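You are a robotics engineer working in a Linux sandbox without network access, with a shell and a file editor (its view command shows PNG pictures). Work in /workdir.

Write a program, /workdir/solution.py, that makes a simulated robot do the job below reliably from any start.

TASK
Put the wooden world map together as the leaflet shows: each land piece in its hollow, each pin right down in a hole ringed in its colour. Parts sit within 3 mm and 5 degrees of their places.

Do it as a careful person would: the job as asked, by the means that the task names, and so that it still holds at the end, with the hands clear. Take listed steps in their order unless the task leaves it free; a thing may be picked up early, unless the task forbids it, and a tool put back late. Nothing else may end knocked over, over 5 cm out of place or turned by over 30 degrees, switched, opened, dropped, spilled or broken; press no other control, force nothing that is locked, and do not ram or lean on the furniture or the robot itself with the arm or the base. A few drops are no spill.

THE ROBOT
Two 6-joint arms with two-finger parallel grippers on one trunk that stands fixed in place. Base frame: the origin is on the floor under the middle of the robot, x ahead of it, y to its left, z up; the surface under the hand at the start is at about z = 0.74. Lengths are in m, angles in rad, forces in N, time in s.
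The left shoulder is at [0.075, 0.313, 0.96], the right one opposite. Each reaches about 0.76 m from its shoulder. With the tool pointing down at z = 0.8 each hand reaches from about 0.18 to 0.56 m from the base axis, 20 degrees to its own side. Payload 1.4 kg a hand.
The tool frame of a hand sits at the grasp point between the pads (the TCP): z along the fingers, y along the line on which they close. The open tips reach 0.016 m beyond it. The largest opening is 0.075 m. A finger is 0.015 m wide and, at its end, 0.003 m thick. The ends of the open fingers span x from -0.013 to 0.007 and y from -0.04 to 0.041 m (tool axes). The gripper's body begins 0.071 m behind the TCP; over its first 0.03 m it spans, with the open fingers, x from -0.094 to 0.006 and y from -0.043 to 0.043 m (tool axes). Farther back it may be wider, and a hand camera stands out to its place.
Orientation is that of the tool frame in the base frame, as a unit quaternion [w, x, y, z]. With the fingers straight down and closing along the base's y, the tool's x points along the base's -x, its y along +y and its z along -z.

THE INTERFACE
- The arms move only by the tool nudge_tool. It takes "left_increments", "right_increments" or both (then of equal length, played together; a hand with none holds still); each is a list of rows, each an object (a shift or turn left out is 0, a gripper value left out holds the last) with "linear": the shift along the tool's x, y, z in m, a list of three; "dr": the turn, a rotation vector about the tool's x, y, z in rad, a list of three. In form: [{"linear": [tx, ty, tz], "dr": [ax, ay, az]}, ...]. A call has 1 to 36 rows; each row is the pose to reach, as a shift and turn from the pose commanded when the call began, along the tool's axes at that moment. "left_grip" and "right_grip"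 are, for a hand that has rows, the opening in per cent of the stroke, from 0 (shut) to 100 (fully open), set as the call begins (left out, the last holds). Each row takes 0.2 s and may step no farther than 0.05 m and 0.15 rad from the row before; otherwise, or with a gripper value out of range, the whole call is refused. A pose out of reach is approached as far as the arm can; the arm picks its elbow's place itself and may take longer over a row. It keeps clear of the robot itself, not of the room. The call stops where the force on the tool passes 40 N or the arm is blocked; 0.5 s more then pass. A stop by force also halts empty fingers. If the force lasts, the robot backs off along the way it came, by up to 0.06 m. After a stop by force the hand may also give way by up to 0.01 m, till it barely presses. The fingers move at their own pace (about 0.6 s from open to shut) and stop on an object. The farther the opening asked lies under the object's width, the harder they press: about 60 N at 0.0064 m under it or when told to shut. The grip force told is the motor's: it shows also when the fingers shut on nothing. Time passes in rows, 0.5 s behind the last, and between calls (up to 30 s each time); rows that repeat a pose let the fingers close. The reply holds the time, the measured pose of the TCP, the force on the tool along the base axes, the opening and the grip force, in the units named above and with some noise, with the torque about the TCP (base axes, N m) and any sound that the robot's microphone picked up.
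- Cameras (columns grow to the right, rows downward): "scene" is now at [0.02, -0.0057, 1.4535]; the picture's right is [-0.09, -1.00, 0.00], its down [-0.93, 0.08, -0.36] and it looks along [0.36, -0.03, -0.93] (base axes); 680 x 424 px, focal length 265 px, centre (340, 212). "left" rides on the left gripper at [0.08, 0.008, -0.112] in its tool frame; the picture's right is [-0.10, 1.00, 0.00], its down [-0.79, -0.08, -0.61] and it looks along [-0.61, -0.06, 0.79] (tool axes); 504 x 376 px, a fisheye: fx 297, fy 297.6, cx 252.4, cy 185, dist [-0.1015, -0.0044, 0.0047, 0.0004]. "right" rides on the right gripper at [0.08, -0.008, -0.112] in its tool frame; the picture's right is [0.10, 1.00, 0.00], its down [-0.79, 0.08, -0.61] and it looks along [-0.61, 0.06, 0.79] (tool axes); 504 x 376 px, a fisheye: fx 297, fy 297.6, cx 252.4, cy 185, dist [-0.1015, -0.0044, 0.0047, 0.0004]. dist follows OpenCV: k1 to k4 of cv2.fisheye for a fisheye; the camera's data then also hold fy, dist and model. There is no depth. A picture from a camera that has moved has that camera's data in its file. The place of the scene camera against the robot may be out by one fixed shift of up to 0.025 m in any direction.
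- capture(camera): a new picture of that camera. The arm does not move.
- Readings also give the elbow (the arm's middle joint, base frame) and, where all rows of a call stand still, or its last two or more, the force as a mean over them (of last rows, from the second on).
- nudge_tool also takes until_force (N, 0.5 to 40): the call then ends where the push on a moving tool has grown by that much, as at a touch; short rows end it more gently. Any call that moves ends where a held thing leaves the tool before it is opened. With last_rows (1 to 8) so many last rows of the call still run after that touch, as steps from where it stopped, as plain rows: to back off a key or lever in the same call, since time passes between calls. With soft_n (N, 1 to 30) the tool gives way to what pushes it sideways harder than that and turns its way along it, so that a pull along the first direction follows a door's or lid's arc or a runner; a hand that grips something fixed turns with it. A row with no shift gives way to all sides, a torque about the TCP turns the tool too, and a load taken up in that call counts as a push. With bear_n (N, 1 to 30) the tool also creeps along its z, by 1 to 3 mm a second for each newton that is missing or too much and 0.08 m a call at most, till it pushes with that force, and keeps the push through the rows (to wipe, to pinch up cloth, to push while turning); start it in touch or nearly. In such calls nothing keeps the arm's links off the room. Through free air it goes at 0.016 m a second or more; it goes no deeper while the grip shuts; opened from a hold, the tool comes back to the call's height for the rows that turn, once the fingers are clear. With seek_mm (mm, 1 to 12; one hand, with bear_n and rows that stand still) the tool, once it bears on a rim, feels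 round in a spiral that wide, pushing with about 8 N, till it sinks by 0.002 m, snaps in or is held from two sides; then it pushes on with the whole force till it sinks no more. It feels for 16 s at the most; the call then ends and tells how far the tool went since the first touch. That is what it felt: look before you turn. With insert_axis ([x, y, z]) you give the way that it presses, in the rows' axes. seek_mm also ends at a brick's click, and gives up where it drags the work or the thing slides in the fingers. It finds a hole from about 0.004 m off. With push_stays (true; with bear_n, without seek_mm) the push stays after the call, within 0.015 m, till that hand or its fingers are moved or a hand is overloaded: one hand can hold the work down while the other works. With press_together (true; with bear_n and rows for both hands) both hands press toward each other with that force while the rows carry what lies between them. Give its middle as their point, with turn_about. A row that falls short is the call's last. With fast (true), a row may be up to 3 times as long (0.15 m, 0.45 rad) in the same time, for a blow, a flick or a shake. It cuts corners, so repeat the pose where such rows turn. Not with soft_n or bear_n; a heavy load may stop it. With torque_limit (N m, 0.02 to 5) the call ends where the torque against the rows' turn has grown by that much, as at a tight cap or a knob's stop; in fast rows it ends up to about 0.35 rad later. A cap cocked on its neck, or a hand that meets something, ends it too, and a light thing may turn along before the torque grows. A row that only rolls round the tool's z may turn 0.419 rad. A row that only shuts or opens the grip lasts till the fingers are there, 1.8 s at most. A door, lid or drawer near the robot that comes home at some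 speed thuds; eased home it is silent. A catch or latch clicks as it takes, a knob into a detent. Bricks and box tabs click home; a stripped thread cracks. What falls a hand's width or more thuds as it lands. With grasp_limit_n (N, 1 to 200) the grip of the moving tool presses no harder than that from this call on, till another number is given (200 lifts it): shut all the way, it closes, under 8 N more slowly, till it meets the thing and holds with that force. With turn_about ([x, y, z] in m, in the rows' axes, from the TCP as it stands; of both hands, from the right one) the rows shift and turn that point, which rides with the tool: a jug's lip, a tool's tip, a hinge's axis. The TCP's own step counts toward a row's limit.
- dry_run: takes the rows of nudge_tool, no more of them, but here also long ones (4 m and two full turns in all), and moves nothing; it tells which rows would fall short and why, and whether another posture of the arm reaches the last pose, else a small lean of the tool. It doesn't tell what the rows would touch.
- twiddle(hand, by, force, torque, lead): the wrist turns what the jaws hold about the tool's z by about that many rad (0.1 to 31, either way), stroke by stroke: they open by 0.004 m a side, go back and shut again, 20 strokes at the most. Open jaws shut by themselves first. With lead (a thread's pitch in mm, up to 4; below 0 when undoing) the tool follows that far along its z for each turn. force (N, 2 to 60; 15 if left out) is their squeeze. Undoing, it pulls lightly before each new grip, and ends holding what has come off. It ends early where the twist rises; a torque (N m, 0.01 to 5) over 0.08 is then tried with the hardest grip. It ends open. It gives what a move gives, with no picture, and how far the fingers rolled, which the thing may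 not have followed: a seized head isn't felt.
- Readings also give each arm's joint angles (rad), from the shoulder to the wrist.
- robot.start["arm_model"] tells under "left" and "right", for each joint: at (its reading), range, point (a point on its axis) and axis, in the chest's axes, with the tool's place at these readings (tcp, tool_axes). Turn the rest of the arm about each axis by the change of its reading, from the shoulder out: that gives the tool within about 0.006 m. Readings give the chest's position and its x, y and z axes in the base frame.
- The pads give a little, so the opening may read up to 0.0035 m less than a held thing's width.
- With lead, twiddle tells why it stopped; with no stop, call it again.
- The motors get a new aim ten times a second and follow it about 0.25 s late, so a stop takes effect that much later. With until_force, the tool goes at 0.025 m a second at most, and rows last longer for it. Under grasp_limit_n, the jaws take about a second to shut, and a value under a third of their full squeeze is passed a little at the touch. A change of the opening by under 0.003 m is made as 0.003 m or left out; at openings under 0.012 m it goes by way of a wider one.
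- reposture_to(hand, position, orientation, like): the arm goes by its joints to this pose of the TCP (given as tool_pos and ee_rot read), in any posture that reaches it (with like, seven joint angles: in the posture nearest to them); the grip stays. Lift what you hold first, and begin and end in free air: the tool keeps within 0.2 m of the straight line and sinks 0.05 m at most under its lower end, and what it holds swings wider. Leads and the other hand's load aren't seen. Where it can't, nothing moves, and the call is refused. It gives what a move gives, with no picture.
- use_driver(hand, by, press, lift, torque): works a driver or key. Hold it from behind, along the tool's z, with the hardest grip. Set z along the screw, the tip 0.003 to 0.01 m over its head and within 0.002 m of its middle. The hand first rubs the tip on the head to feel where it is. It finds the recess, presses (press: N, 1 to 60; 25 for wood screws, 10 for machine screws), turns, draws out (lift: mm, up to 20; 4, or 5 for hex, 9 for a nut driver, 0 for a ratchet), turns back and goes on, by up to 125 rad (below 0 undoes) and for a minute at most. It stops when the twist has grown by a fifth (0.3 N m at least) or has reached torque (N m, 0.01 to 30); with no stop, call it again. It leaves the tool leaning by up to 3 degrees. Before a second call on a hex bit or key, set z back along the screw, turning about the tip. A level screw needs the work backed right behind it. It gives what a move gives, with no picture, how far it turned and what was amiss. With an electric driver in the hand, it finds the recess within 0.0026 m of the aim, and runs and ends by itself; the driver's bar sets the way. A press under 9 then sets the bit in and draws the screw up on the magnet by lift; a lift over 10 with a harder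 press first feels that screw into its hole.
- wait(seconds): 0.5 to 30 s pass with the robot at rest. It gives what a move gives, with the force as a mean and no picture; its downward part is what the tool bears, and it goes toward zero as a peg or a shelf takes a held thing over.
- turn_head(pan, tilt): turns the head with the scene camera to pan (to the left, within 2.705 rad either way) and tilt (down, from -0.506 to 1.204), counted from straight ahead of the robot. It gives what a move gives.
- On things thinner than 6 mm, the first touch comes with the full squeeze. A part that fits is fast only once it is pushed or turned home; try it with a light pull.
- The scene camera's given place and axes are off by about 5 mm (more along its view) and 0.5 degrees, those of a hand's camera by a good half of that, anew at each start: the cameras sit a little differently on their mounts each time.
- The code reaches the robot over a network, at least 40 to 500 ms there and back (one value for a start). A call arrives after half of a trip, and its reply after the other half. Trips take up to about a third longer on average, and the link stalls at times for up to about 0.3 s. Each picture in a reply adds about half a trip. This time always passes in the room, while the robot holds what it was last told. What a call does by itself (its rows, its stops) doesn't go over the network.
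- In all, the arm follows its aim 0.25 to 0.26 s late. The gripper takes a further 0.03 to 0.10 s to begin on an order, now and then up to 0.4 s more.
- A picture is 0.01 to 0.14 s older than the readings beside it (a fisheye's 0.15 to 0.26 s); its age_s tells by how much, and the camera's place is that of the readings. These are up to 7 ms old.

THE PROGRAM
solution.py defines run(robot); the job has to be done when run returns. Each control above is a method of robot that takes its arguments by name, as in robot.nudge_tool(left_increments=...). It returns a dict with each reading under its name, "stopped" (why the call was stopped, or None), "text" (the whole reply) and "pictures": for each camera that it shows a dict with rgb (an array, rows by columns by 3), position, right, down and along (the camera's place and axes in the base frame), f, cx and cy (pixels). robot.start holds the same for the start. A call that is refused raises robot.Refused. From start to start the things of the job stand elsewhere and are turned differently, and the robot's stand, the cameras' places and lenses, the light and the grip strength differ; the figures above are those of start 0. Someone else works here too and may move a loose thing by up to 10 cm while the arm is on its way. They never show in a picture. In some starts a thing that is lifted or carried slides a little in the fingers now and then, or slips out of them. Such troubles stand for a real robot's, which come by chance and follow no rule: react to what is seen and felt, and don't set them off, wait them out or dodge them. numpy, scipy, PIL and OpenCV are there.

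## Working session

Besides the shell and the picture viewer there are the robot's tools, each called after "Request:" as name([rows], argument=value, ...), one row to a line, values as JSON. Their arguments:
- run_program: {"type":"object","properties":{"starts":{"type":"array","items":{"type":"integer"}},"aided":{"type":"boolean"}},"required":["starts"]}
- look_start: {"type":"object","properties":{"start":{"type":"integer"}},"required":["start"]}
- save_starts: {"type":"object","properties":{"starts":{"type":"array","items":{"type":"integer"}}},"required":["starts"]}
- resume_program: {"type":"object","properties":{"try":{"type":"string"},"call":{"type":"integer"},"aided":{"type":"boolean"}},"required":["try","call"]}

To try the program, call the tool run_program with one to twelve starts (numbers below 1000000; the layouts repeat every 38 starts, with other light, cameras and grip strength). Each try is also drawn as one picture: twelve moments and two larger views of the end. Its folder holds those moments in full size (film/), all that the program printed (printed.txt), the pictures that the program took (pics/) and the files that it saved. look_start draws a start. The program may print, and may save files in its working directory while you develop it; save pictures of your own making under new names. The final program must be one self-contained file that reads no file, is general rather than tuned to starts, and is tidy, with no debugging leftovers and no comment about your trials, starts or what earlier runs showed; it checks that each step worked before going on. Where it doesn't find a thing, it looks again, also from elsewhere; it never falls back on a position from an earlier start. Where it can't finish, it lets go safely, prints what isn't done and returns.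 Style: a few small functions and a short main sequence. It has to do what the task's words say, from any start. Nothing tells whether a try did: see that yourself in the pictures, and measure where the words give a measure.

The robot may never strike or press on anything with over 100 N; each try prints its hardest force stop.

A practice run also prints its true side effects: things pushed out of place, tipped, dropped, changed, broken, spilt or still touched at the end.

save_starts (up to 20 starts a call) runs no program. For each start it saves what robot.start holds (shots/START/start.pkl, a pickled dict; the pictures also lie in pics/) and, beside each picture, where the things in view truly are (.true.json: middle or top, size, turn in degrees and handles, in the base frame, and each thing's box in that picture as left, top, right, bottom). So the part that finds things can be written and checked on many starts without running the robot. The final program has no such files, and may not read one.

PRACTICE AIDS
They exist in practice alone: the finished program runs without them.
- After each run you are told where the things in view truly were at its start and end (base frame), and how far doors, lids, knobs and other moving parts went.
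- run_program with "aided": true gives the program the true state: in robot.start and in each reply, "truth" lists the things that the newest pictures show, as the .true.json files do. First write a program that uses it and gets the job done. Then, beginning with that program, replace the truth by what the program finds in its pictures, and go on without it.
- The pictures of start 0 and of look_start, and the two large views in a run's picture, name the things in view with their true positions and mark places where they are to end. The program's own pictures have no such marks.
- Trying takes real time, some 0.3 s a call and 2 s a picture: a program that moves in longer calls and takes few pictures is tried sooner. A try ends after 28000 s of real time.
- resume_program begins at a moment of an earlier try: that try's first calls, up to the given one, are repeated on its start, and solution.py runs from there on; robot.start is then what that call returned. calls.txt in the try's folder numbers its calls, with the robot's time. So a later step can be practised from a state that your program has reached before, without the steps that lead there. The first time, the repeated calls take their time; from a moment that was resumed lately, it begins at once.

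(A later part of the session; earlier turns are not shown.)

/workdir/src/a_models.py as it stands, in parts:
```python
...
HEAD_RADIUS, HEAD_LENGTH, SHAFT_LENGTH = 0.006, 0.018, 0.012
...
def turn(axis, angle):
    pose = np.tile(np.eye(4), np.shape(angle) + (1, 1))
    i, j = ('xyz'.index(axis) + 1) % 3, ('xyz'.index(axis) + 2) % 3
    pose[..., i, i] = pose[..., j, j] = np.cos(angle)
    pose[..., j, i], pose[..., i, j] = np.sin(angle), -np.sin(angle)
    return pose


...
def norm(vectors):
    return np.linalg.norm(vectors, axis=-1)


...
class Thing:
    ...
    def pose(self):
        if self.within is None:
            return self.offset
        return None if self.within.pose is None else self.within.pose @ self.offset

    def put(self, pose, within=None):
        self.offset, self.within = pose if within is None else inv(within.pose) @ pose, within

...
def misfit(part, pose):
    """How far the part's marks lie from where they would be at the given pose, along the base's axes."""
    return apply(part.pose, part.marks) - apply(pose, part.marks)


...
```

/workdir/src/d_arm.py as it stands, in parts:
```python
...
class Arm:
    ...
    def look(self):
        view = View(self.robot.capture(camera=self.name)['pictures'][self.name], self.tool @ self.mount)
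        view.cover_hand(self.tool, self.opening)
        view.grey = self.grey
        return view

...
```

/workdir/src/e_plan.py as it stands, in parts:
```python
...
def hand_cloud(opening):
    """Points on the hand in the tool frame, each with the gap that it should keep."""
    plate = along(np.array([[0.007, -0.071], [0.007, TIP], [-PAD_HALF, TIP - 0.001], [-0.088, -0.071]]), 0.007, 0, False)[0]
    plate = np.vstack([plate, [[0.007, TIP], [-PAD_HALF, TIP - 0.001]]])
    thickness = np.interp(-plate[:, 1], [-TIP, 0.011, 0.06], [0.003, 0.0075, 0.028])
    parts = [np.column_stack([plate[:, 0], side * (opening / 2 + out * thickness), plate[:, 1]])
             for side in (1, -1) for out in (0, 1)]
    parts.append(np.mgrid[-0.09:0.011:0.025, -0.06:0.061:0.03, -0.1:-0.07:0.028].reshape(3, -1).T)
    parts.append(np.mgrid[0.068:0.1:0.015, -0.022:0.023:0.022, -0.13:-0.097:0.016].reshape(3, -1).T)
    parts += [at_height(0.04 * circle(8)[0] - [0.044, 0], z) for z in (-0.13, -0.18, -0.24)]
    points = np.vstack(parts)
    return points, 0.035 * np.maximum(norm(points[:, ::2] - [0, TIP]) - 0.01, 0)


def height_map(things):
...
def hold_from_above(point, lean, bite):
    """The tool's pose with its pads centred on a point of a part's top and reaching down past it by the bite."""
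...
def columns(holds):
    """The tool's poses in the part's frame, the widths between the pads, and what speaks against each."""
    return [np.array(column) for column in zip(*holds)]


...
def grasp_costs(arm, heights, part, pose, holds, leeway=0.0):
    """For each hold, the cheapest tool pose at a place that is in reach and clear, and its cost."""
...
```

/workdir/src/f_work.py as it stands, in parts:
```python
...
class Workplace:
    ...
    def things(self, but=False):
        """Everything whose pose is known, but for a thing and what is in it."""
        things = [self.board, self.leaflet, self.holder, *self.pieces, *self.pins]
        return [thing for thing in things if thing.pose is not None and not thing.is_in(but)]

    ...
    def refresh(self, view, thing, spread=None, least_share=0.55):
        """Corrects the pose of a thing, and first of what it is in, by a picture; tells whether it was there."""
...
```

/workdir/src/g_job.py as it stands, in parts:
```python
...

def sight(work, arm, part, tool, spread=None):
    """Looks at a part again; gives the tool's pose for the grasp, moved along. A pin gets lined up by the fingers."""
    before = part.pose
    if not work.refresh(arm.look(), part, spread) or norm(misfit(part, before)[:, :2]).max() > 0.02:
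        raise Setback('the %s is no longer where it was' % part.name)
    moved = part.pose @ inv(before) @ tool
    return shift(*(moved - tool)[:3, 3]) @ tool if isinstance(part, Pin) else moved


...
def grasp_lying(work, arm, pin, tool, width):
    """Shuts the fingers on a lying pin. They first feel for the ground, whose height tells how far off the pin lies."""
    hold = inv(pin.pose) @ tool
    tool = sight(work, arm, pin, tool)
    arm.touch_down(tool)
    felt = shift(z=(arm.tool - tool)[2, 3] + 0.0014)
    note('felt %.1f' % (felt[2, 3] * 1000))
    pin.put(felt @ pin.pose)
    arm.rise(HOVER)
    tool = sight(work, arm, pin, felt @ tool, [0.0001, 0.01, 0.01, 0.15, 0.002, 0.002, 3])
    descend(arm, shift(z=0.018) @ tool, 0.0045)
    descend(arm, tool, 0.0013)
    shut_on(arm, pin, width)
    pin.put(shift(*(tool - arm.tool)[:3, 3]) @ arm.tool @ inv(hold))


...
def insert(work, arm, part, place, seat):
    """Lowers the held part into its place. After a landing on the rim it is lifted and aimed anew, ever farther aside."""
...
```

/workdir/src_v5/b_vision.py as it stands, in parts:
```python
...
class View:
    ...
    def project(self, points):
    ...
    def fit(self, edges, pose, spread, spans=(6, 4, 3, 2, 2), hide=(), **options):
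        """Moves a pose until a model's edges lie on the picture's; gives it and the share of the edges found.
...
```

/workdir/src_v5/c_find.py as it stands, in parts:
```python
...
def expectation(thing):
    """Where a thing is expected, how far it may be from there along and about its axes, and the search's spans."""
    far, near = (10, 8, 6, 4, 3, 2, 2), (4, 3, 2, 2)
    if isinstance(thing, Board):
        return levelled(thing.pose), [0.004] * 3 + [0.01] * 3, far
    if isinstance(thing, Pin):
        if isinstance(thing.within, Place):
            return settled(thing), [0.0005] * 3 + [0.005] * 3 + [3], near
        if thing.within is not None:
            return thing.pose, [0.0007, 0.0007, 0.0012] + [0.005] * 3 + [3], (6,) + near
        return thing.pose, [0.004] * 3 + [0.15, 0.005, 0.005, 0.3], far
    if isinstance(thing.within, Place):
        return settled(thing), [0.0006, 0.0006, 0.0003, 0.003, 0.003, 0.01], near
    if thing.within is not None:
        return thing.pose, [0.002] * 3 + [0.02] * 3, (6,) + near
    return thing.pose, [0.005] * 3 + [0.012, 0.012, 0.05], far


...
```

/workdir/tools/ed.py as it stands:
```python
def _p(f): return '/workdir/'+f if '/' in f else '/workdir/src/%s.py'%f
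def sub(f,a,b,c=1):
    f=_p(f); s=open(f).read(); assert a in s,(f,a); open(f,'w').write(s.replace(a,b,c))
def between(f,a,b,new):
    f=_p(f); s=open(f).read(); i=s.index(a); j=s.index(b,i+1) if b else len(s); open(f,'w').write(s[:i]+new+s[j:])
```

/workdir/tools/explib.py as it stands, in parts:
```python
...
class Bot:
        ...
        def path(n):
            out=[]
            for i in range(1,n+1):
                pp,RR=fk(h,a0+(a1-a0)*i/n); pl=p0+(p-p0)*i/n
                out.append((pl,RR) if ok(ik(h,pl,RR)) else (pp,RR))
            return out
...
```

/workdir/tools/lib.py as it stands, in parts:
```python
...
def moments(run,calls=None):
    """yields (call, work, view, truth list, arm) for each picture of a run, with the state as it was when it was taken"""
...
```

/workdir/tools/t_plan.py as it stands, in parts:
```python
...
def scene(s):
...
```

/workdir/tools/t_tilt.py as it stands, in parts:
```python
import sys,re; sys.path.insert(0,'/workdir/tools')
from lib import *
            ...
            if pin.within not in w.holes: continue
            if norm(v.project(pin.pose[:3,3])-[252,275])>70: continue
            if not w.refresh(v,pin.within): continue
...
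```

```bash
cd /workdir && cat > /tmp/e.py <<'EOF'
import sys; sys.path.insert(0,'/workdir/tools')
from ed import *
sub('c_find',"return thing.pose, [0.004] * 3 + [0.15, 0.005, 0.005, 0.3], far","return thing.pose, [0.0001, 0.01, 0.01, 0.15, 0.002, 0.002, 3], far")
sub('g_job',"def sight(work, arm, part, tool, spread=None):","def sight(work, arm, part, tool):")
sub('g_job',"work.refresh(arm.look(), part, spread) or norm(misfit(part, before)[:, :2]).max() > 0.02:","work.refresh(arm.look(), part) or norm(misfit(part, before)[:, :2]).max() > 0.025:")
sub('g_job',"felt @ tool, [0.0001, 0.01, 0.01, 0.15, 0.002, 0.002, 3])","felt @ tool)")
sub('e_plan',"    parts.append(np.mgrid[0.068","    parts.append([[-0.1, y, -0.048] for y in (-0.04, 0, 0.04)])\n    parts.append(np.mgrid[0.068")
EOF
python /tmp/e.py; for a in "239 North" "239 Austr" "252 Austr" "263 South"; do set -- $a; grep -E "(plan|INSERT|CHECK) $2" runs/025_start$1/printed.txt | sed 's/  */ /g; s/INSERT [A-Za-z ]*//' | cut -c1-150; done
```

```text
 [103 p39 t266] plan North America left to hollow [ 0.3 -0.15] cost 0.21 hold 108 lean 0.01 leeway 0.0
 [116 p44 t290] [-2.32 -0.24 8.82] [ 7.6 -1.01 1. ] [ 0.4 0.1 -1.3] T[0.293, -0.162] [0.763, 0.796] t1
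 [118 p45 t293] [-0.53 -1.58 4.43] [-2.61 0.63 2.33] [-1.1 0.1 4.8] T[0.295, -0.163] [0.759, 0.791] t0
 [120 p46 t298] [-1.6 2.05 4.47] [-4.58 -4.44 -7.58] [-1.5 -3.3 6.5] T[0.294, -0.16] [0.759, 0.791] t0
 [122 p47 t302] [ 2.3 -2.29 4.53] [-8.73 -0.76 -1.02] [-0.3 -1.6 5.8] T[0.298, -0.164] [0.759, 0.792] t0
 [124 p48 t306] [1.13 1.42 4.41] [ -5.3 -11.52 -3.69] [ 0.6 -2.7 6.2] T[0.297, -0.161] [0.758, 0.791] t0
 [126 p49 t310] [1.57 0.22 4.46] [-8.41 -0.18 4.96] [-0.4 -1.1 5.5] T[0.297, -0.162] [0.759, 0.791] t0
 [128 p50 t315] [1.31 0.68 4.46] [-4.33 -3.4 7.15] [-0.3 -0.6 5.9] T[0.297, -0.161] [0.759, 0.791] t0
 [130 p51 t319] [-0.1 2.01 4.4 ] [ -7.32 -10.48 2.19] [ 0.8 -3.1 7. ] T[0.295, -0.16] [0.758, 0.791] t0
 [132 p52 t324] [-0.62 -1.48 4.52] [-5.22 -2.76 -0.18] [-1.3 -0.3 4.2] T[0.295, -0.163] [0.759, 0.791] t0
 [134 p53 t328] [-0.65 -1.2 4.56] [-3.4 -3.8 -2.6] [-0.4 -1.8 7.3] T[0.295, -0.163] [0.759, 0.791] t0
 [136 p54 t332] [-1.45 0.54 4.54] [-4.49 -3.11 -3.2 ] [-0.8 -1.3 5.4] T[0.294, -0.161] [0.759, 0.791] t0
 [138 p55 t337] [ 0.37 -1.55 3.93] [-1.21 3.13 -1.44] [-1.3 -0.3 4.2] T[0.296, -0.163] [0.758, 0.791] t0
 [140 p56 t341] [ 0.28 0.61 -0.43] [-5.66 -4.11 -2.14] [-0.4 1.2 1.9] T[0.296, -0.161] [0.754, 0.786] t0
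 [148 p57 t367] CHECK North America [ 0.16 -0.22 -0. ] app 0.2 top 0.2 ang 47 T[0.296, -0.161] [0.754, 0.786] t0
 [501 p171 t1158] CHECK North America [ 0.21 0.27 -0.39] app 0.3 top 0.1 ang 48 T[0.296, -0.161] [0.754, 0.786] t0
 [150 p58 t373] plan Australia right to hollow [0.39 0.14] cost 1.32 hold 461 lean 0.30 leeway 0.0
 [164 p63 t399] [-1.07 0.28 9.69] [-5. 6.74 1.63] [-1. 0.7 -0.7] T[0.395, 0.126] [0.765, 0.779] t0
 [166 p64 t402] [-0.45 1.13 3.86] [-31.92 -33.02 17.1 ] [-0.2 0. 4.5] T[0.396, 0.127] [0.757, 0.774] t3
 [168 p65 t407] [ 2.81 -1.64 4.44] [-8.07 -3.29 -2.41] [-3.9 -4.8 3.7] T[0.399, 0.124] [0.759, 0.774] t1
 [170 p66 t411] [ 3.06 -0.78 4.37] [-3.57 3.94 -6.97] [-0.2 0.4 4.9] T[0.399, 0.125] [0.759, 0.773] t0
 [172 p67 t415] [ 3.01 -0.85 4.22] [-9.84 5.13 -9. ] [-0.3 0.6 4.5] T[0.399, 0.125] [0.759, 0.773] t0
 [174 p68 t419] [-1.36 -1.68 4.04] [ 2.49 4.18 -2.37] [ 0.4 -0.1 4.3] T[0.395, 0.124] [0.759, 0.773] t1
 [176 p69 t424] [-0.45 -0.24 3.69] [3.22 7.04 0.11] [0.9 0. 4.8] T[0.396, 0.125] [0.758, 0.773] t1
 [178 p70 t428] [ 0.14 0.47 -0.56] [-0.93 -0.16 -1.06] [-2.4 -2.1 1.7] T[0.396, 0.126] [0.754, 0.769] t1
 [186 p71 t453] CHECK Australia [-0.2 0.9 -0.53] app 1.1 top -0.2 ang 48 T[0.396, 0.126] [0.754, 0.768] t0
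 [505 p172 t1174] CHECK Australia [-0.75 0.49 -0.06] app 0.7 top -0.3 ang 47 T[0.396, 0.126] [0.754, 0.768] t0
 [205 p87 t436] plan Australia right to hollow [ 0.37 -0.12] cost 1.62 hold 121 lean 0.61 leeway 0.0
 [218 p92 t454] [-1.03 -0.9 6.47] [-1.9 2.55 3.14] [-0.6 -0.3 -0.4] T[0.381, -0.112] [0.762, 0.777] t1
 [220 p93 t457] [2.21 1.73 2.92] [9.96 7.05 1.89] [-5.3 -1.9 11.6] T[0.384, -0.109] [0.758, 0.773] t1
 [222 p94 t461] [2.2 0.23 1.88] [-35.49 3.99 6.27] [-1.7 -1.7 7.4] T[0.383, -0.11] [0.757, 0.774] t3
 [224 p95 t464] [1.28 0.13 2.64] [-10.51 4.49 -3.63] [-2.2 -0.8 6.3] T[0.382, -0.111] [0.758, 0.773] t2
 [226 p96 t468] [1.51 0.41 2.9 ] [11.18 1.01 -4.12] [-2.1 -1.7 7.3] T[0.382, -0.11] [0.759, 0.773] t0
 [228 p97 t472] [ 0.54 -0.04 2.89] [15.24 -2.81 6.74] [-1. -1.4 4.9] T[0.381, -0.111] [0.759, 0.773] t0
 [230 p98 t476] [ 0.28 -0.51 3.02] [17.41 -2.42 -6.08] [-2.3 -1. 6.2] T[0.381, -0.111] [0.759, 0.773] t0
 [232 p99 t479] [-0.83 0.49 3.14] [10.43 0.85 -2.18] [-2.4 -0.9 6.7] T[0.38, -0.11] [0.759, 0.773] t0
 [234 p100 t483] [-0.05 0.01 3.2 ] [16.21 -1.8 1.73] [-2. -0.8 5.7] T[0.381, -0.111] [0.759, 0.773] t0
 [236 p101 t487] [2.05 0.49 3.05] [ 7.76 -2.01 3.42] [-2.6 -1.3 6. ] T[0.382, -0.11] [0.759, 0.773] t0
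 [238 p102 t491] [-0.85 -0.02 3.2 ] [ 8.63 -2.61 7.75] [-3.2 -1.4 7.7] T[0.379, -0.11] [0.759, 0.773] t0
 [240 p103 t494] [ 0.91 -0.95 3.06] [ 5.94 -3.7 -10.9 ] [-2.6 0.4 7.1] T[0.38, -0.111] [0.759, 0.773] t0
 [242 p104 t498] [-0.02 1.34 3.21] [11.32 -0.35 19.55] [-2.6 -1.4 7.3] T[0.379, -0.109] [0.759, 0.773] t0
 [244 p105 t502] [-1.2 -0.75 3.36] [ 12.57 4.08 -12.97] [-2.3 -0.4 7.4] T[0.378, -0.111] [0.759, 0.773] t0
 [246 p106 t506] [0.88 0.81 3.7 ] [ 15.07 2.55 -12. ] [-2.1 -0.8 7.5] T[0.381, -0.11] [0.759, 0.773] t0
 [256 p107 t527] plan Australia right to hollow [ 0.37 -0.12] cost 0.32 hold 117 lean 0.00 leeway 0.0
 [269 p112 t545] [-0.25 -1.39 7.55] [-3.7 -9.76 -1.35] [-1.2 -0.1 -0.5] T[0.384, -0.112] [0.762, 0.777] t1
 [271 p113 t548] [1.61 0.13 4.29] [ 9.48 -7.94 -1.73] [-0.1 0.1 5.3] T[0.386, -0.111] [0.759, 0.773] t0
 [273 p114 t551] [-0.06 0.68 -0.64] [1.1 1.09 5.63] [0.1 0. 5.9] T[0.384, -0.111] [0.754, 0.768] t1
 [278 p115 t560] CHECK Australia [-2.18 -1.06 1.62] app 1.1 top 0.6 ang 48 T[0.384, -0.111] [0.754, 0.768] t0
 [614 p227 t1217] CHECK Australia [-1.94 0.44 0.63] app 1.5 top 0.1 ang 48 T[0.383, -0.111] [0.754, 0.768] t0
 [72 p30 t192] plan South America left to hollow [ 0.25 -0.07] cost 1.00 hold 244 lean 0.15 leeway 0.0
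 [86 p35 t218] [0.5 0.39 9.19] [0.64 1.84 4.51] [-0.7 3.2 0.6] T[0.254, -0.068] [0.764, 0.779] t0
 [88 p36 t220] [-0.72 0.76 8.54] [-4.14 1.09 -1.78] [ 0.7 -0.5 -0.6] T[0.253, -0.067] [0.764, 0.778] t0
 [90 p37 t223] [ 0.17 -0.82 9.21] [ 3.93 -1.11 -1.94] [ 0.6 0.2 -0.2] T[0.253, -0.069] [0.764, 0.779] t1
 [92 p38 t227] [ 0.28 -0.59 2.95] [ 5.89 5.53 -1.81] [-0.3 0.8 -0.6] T[0.253, -0.069] [0.757, 0.772] t1
 [94 p39 t231] [-1.02 -0.83 4.25] [ 0.33 -4.47 -3.23] [ 0.3 -1.4 1.1] T[0.252, -0.069] [0.759, 0.774] t0
 [96 p40 t235] [-0.52 -0.24 2.92] [ 5.44 0.24 -2.6 ] [-0.1 0.3 0.3] T[0.252, -0.068] [0.757, 0.772] t1
 [98 p41 t240] [-0.09 -0.93 4.36] [ 1.65 -5.27 -0.05] [0.1 0. 2. ] T[0.253, -0.069] [0.759, 0.774] t1
 [100 p42 t244] [-0.59 0.93 2.81] [ 1.87 -3.79 1.6 ] [ 0.2 -0.4 0.8] T[0.253, -0.067] [0.757, 0.772] t0
 [102 p43 t248] [ 0.27 -0.13 2.92] [4.85 0.44 1.68] [ 0. -0.1 -0.1] T[0.253, -0.068] [0.757, 0.772] t0
 [104 p44 t252] [ 0.35 -0.04 2.19] [ 3.76 -1.57 -0.66] [-0.1 1.3 -0.1] T[0.253, -0.068] [0.757, 0.772] t0
 [112 p45 t278] CHECK South America [ 0.11 -0.7 -0.24] app 0.7 top -0.2 ang 48 T[0.253, -0.068] [0.754, 0.768] t0
 [494 p160 t1182] CHECK South America [-0.76 -0.58 -0.99] app 1.3 top -0.7 ang 48 T[0.253, -0.068] [0.754, 0.768] t0
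 [536 p172 t1314] CHECK South America [-0.58 -0.98 -0.52] app 1.3 top -0.5 ang 48 T[0.253, -0.068] [0.754, 0.768] t0
```

```bash
cd /workdir && cat > /tmp/t.py <<'EOF'
import sys; sys.path.insert(0,'/workdir/tools')
from lib import *
for c,w,v,T,a in moments('025_start263',[278]):
    for pin in w.pins:
        if pin.within in w.holes:
            print(v.project(pin.pose[:3,3]), w.refresh(v,pin.within)); H=pin.within.pose; ray=H[:3,3]-v.pose[:3,3]; ray/=norm(ray); print(ray)
            facing=H@turn('z',np.arctan2(*(ray@H[:3,:3])[1::-1]))
            print(v.fit(pin.edges,facing,[0.0002,0.002,0.004,0.005,0.005,0.005,0.5],(4,3,2,2),foot=False))
EOF
python /tmp/t.py; python tools/t_tilt.py 025_start263
```

```text
      refresh board 0.96 [ 0.03 -0.03 -0.02  0.09 -0.04  0.22] 
      refresh Australia 1.00 [-0.05 -0.01  0.03 -0.01 -0.02  1.73] 
[264.43  93.05] True
[-0.22 -0.69 -0.69]
(array([[-0.3 ,  0.95,  0.  ,  0.23],
       [-0.95, -0.3 ,  0.  , -0.29],
       [ 0.  , -0.  ,  1.  ,  0.77],
       [ 0.  ,  0.  ,  0.  ,  1.  ]]), np.float64(1.0))
1.0 3 u [0.42 0.53 0.56] z [-0.34 -0.1   0.87  1.45  1.6 ]
[ 1.   -0.42  1.6   0.    0.89] ('025_start263', 511, 'blue')
```

```bash
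cd /workdir && sed -i 's/\[252,275\])>70/[252,95])>70/' tools/t_tilt.py; python tools/t_tilt.py 018_start34 023 025
```

```text
0.0 88 u [0.13 0.35 0.61] z [-1.4  -0.99 -0.58 -0.05  0.49]
1.0 35 u [0.19 0.57 1.03] z [-1.77 -0.97 -0.53 -0.1   0.16]
2.0 5 u [0.3  0.47 0.52] z [-0.89 -0.85 -0.5   0.01  0.35]
3.0 1 u [0.12 0.12 0.12] z [-0.26 -0.26 -0.26 -0.26 -0.26]
5.0 1 u [0.55 0.55 0.55] z [-1.14 -1.14 -1.14 -1.14 -1.14]
7.0 2 u [0.99 1.01 1.02] z [-2.93 -2.9  -2.82 -2.73 -2.71]
8.0 1 u [1.1 1.1 1.1] z [-2.67 -2.67 -2.67 -2.67 -2.67]
[ 3.    0.12 -0.26  0.    1.  ] ('023_start22', 464, 'yellow')
[ 1.    0.46 -1.77  0.    1.  ] ('023_start26', 497, 'green')
[0.   0.61 0.08 0.   1.  ] ('023_start7', 481, 'yellow')
[ 0.   -0.03 -1.4   0.    1.  ] ('025_start239', 461, 'green')
[ 1.   -0.79 -0.8   0.    0.94] ('025_start239', 507, 'yellow')
[ 1.   -1.03 -0.17  0.    1.  ] ('025_start239', 511, 'yellow')
[8.   1.1  0.33 3.   1.  ] ('025_start263', 278, 'blue')
[ 1.   -0.66 -0.68  0.    1.  ] ('025_start263', 488, 'red')
[5.   0.55 1.86 3.   1.  ] ('025_start263', 500, 'blue')
[ 7.    0.96 -0.93  2.    1.  ] ('025_start263', 528, 'blue')
[ 7.    1.02 -0.71  2.    1.  ] ('025_start263', 542, 'blue')
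```

```bash
cd /workdir && cat tools/x_tilt.py; cat > tools/t_pressplan.py <<'EOF'
import sys; sys.path.insert(0,'/workdir/tools')
from t_plan import *
LL=(-0.4,-0.3,-0.2,0.15,0.3,0.45)
holds=columns([(hold_from_above(np.array([0, 0, HEAD_LENGTH]), lean, 0.0006), 0.0, 0.0) for lean in LL])
for s in range(38):
    w=scene(s)
    for p in w.pieces: p.put(p.hollow.pose,p.hollow)
    for p,h in zip(w.pins,w.holes): p.put(h.pose,h)
    out=[]
    for t in w.pins:
        if norm(t.pose[:2,3]-[.06,.3])<0.52: continue
        H=height_map(w.things(but=t)); a=w.arms[1]
        tools,c=grasp_costs(a,H,t,t.pose,holds)
        out.append('%s(%.2f,%.2f)'%(t.within.within.name[:3],*t.pose[:2,3])+''.join('%d'%min(9,x*5) if np.isfinite(x) else '-' for x in c))
    print(s,' '.join(out))
EOF
python tools/t_pressplan.py
```

```text
def _run(robot):
    work = Workplace(robot); get_bearings(work)
    for name in ('Asia', 'Africa'):
        pin = [p for p in work.pins if p.colour == 'yellow' and p.within.within.name == name][0]
        def report(tag, arm):
            arm.look(); note('X', tag, (arm.tool[:3, 3] - t0) * 1000, force(arm), truth(pin), truth(pin.within.within))
        hold = hold_from_above(np.array([0, 0, HEAD_LENGTH]), 0.15, 0.0006)
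        arm = work.arms[1]
        tools, costs = grasp_costs(arm, height_map(work.things(but=pin)), pin, settled(pin), (hold[None], np.array([-0.013])))
        work.travel(arm, shift(z=0.03) @ tools[0], 0.0)
        tool = sight(work, arm, pin, tools[0]); t0 = tool[:3, 3]
        arm.reach(shift(z=0.004) @ tool, 0.001); report('over', arm)
        arm.push(pin.pose[:3, 3] + [0, 0, HEAD_LENGTH], 0.004, at_height(np.vstack([[0, 0], 7 * circle(6)[0], [7, 0], [0, 0]]), -30)); report('pressed', arm)
        arm.rise(0.04); report('up', arm)
0 Aus(0.34,-0.22)211012 Eur(0.44,-0.10)221012 Asi(0.41,-0.15)221012 Asi(0.42,-0.19)221012
1 Aus(0.31,-0.26)211012 Eur(0.44,-0.16)221012 Asi(0.39,-0.20)211012 Asi(0.39,-0.24)211012
2 Aus(0.34,-0.19)211012 Eur(0.45,-0.07)321012 Asi(0.41,-0.12)221012 Asi(0.42,-0.16)221012
3 Aus(0.32,-0.31)211012 Eur(0.43,-0.19)221012 Afr(0.33,-0.18)211012 Asi(0.40,-0.24)211012 Asi(0.40,-0.28)211012
4 
5 Aus(0.31,-0.31)211012 Eur(0.41,-0.18)221012 Afr(0.30,-0.18)211012 Asi(0.37,-0.23)211012 Asi(0.38,-0.27)211012
6 Aus(0.26,-0.28)211123 Eur(0.38,-0.17)211012 Asi(0.34,-0.21)211012 Asi(0.34,-0.25)211012
7 Aus(0.31,-0.20)211012 Eur(0.43,-0.10)221012 Asi(0.39,-0.14)221012 Asi(0.39,-0.18)211012
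8 Aus(0.35,-0.26)211012 Eur(0.44,-0.13)221012 Asi(0.41,-0.18)221012 Asi(0.42,-0.22)221012
9 Aus(0.30,-0.28)211012 Eur(0.42,-0.17)221012 Asi(0.38,-0.21)211012 Asi(0.38,-0.25)211012
10 Aus(0.28,-0.31)211123 Eur(0.39,-0.19)221012 Afr(0.29,-0.18)211012 Asi(0.35,-0.24)211012 Asi(0.36,-0.28)211012
11 Nor(0.30,-0.16)211012
12 Aus(0.26,-0.27)211123 Eur(0.38,-0.16)211012 Asi(0.34,-0.21)211012 Asi(0.35,-0.25)211012
13 Aus(0.33,-0.27)211012 Eur(0.44,-0.15)221012 Afr(0.34,-0.14)211012 Asi(0.40,-0.20)221012 Asi(0.41,-0.24)221012
14 Aus(0.33,-0.32)211012 Eur(0.44,-0.20)221012 Afr(0.34,-0.19)211012 Asi(0.40,-0.25)211012 Asi(0.41,-0.29)211012
15 Aus(0.37,-0.16)211012 Eur(0.47,-0.04)321012 Asi(0.44,-0.09)221012 Asi(0.44,-0.13)221012
16 Aus(0.25,-0.20)211112 Asi(0.34,-0.17)211012
17 Aus(0.27,-0.22)211012 Asi(0.35,-0.15)211012 Asi(0.35,-0.19)211012
18 Sou(0.35,-0.21)211012 Nor(0.27,-0.27)211123 Nor(0.28,-0.24)211012
19 Aus(0.25,-0.26)211123 Eur(0.37,-0.15)211012 Asi(0.33,-0.20)211012 Asi(0.34,-0.24)211012
20 Asi(0.42,-0.11)221012
21 Aus(0.28,-0.30)211023 Eur(0.41,-0.20)221012 Afr(0.31,-0.18)211012 Asi(0.36,-0.24)211012 Asi(0.37,-0.28)211012
22 Aus(0.25,-0.19)211122 Asi(0.33,-0.16)211012
23 Aus(0.38,-0.21)211012 Eur(0.50,-0.10)321012 Asi(0.46,-0.15)221012 Asi(0.46,-0.19)221012
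24 Aus(0.39,-0.11)221012 Asi(0.46,-0.04)321012 Asi(0.46,-0.08)321012
25 Aus(0.28,-0.30)211023 Eur(0.40,-0.19)221012 Afr(0.30,-0.17)211012 Asi(0.36,-0.23)211012 Asi(0.37,-0.27)211012
26 Aus(0.26,-0.32)211123 Eur(0.37,-0.20)211012 Afr(0.27,-0.19)211012 Asi(0.33,-0.25)211012 Asi(0.34,-0.29)211012
27 Aus(0.32,-0.32)211012 Eur(0.43,-0.19)221012 Afr(0.32,-0.19)211012 Asi(0.39,-0.24)211012 Asi(0.40,-0.28)211012
28 Aus(0.30,-0.29)211012 Eur(0.40,-0.17)221012 Afr(0.30,-0.17)211012 Asi(0.37,-0.22)211012 Asi(0.37,-0.26)211012
29 Asi(0.39,-0.13)221012
30 Aus(0.24,-0.22)211123 Asi(0.32,-0.16)211012 Asi(0.32,-0.20)211012
31 Aus(0.36,-0.19)211012 Eur(0.46,-0.06)321012 Asi(0.43,-0.11)221012 Asi(0.43,-0.15)221012
32 Aus(0.30,-0.33)211012 Eur(0.42,-0.23)221012 Afr(0.32,-0.21)211012 Asi(0.38,-0.27)211012 Asi(0.38,-0.31)211012
33 Aus(0.39,-0.13)221012 Eur(0.50,-0.01)322-12 Asi(0.46,-0.06)321012 Asi(0.47,-0.10)321012
34 Nor(0.48,-0.02)322212 Aus(0.38,-0.28)211012 Eur(0.50,-0.17)321012 Afr(0.40,-0.15)221012 Asi(0.46,-0.21)221012 Asi(0.46,-0.25)221012
35 Aus(0.23,-0.29)211--- Eur(0.35,-0.19)211012 Asi(0.31,-0.23)211012 Asi(0.31,-0.27)211012
36 Eur(0.47,-0.02)321012 Asi(0.43,-0.07)221012 Asi(0.43,-0.11)221012
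37 Aus(0.26,-0.35)211123 Eur(0.38,-0.25)211012 Afr(0.28,-0.23)211012 Asi(0.34,-0.29)211012 Asi(0.34,-0.33)211012
```

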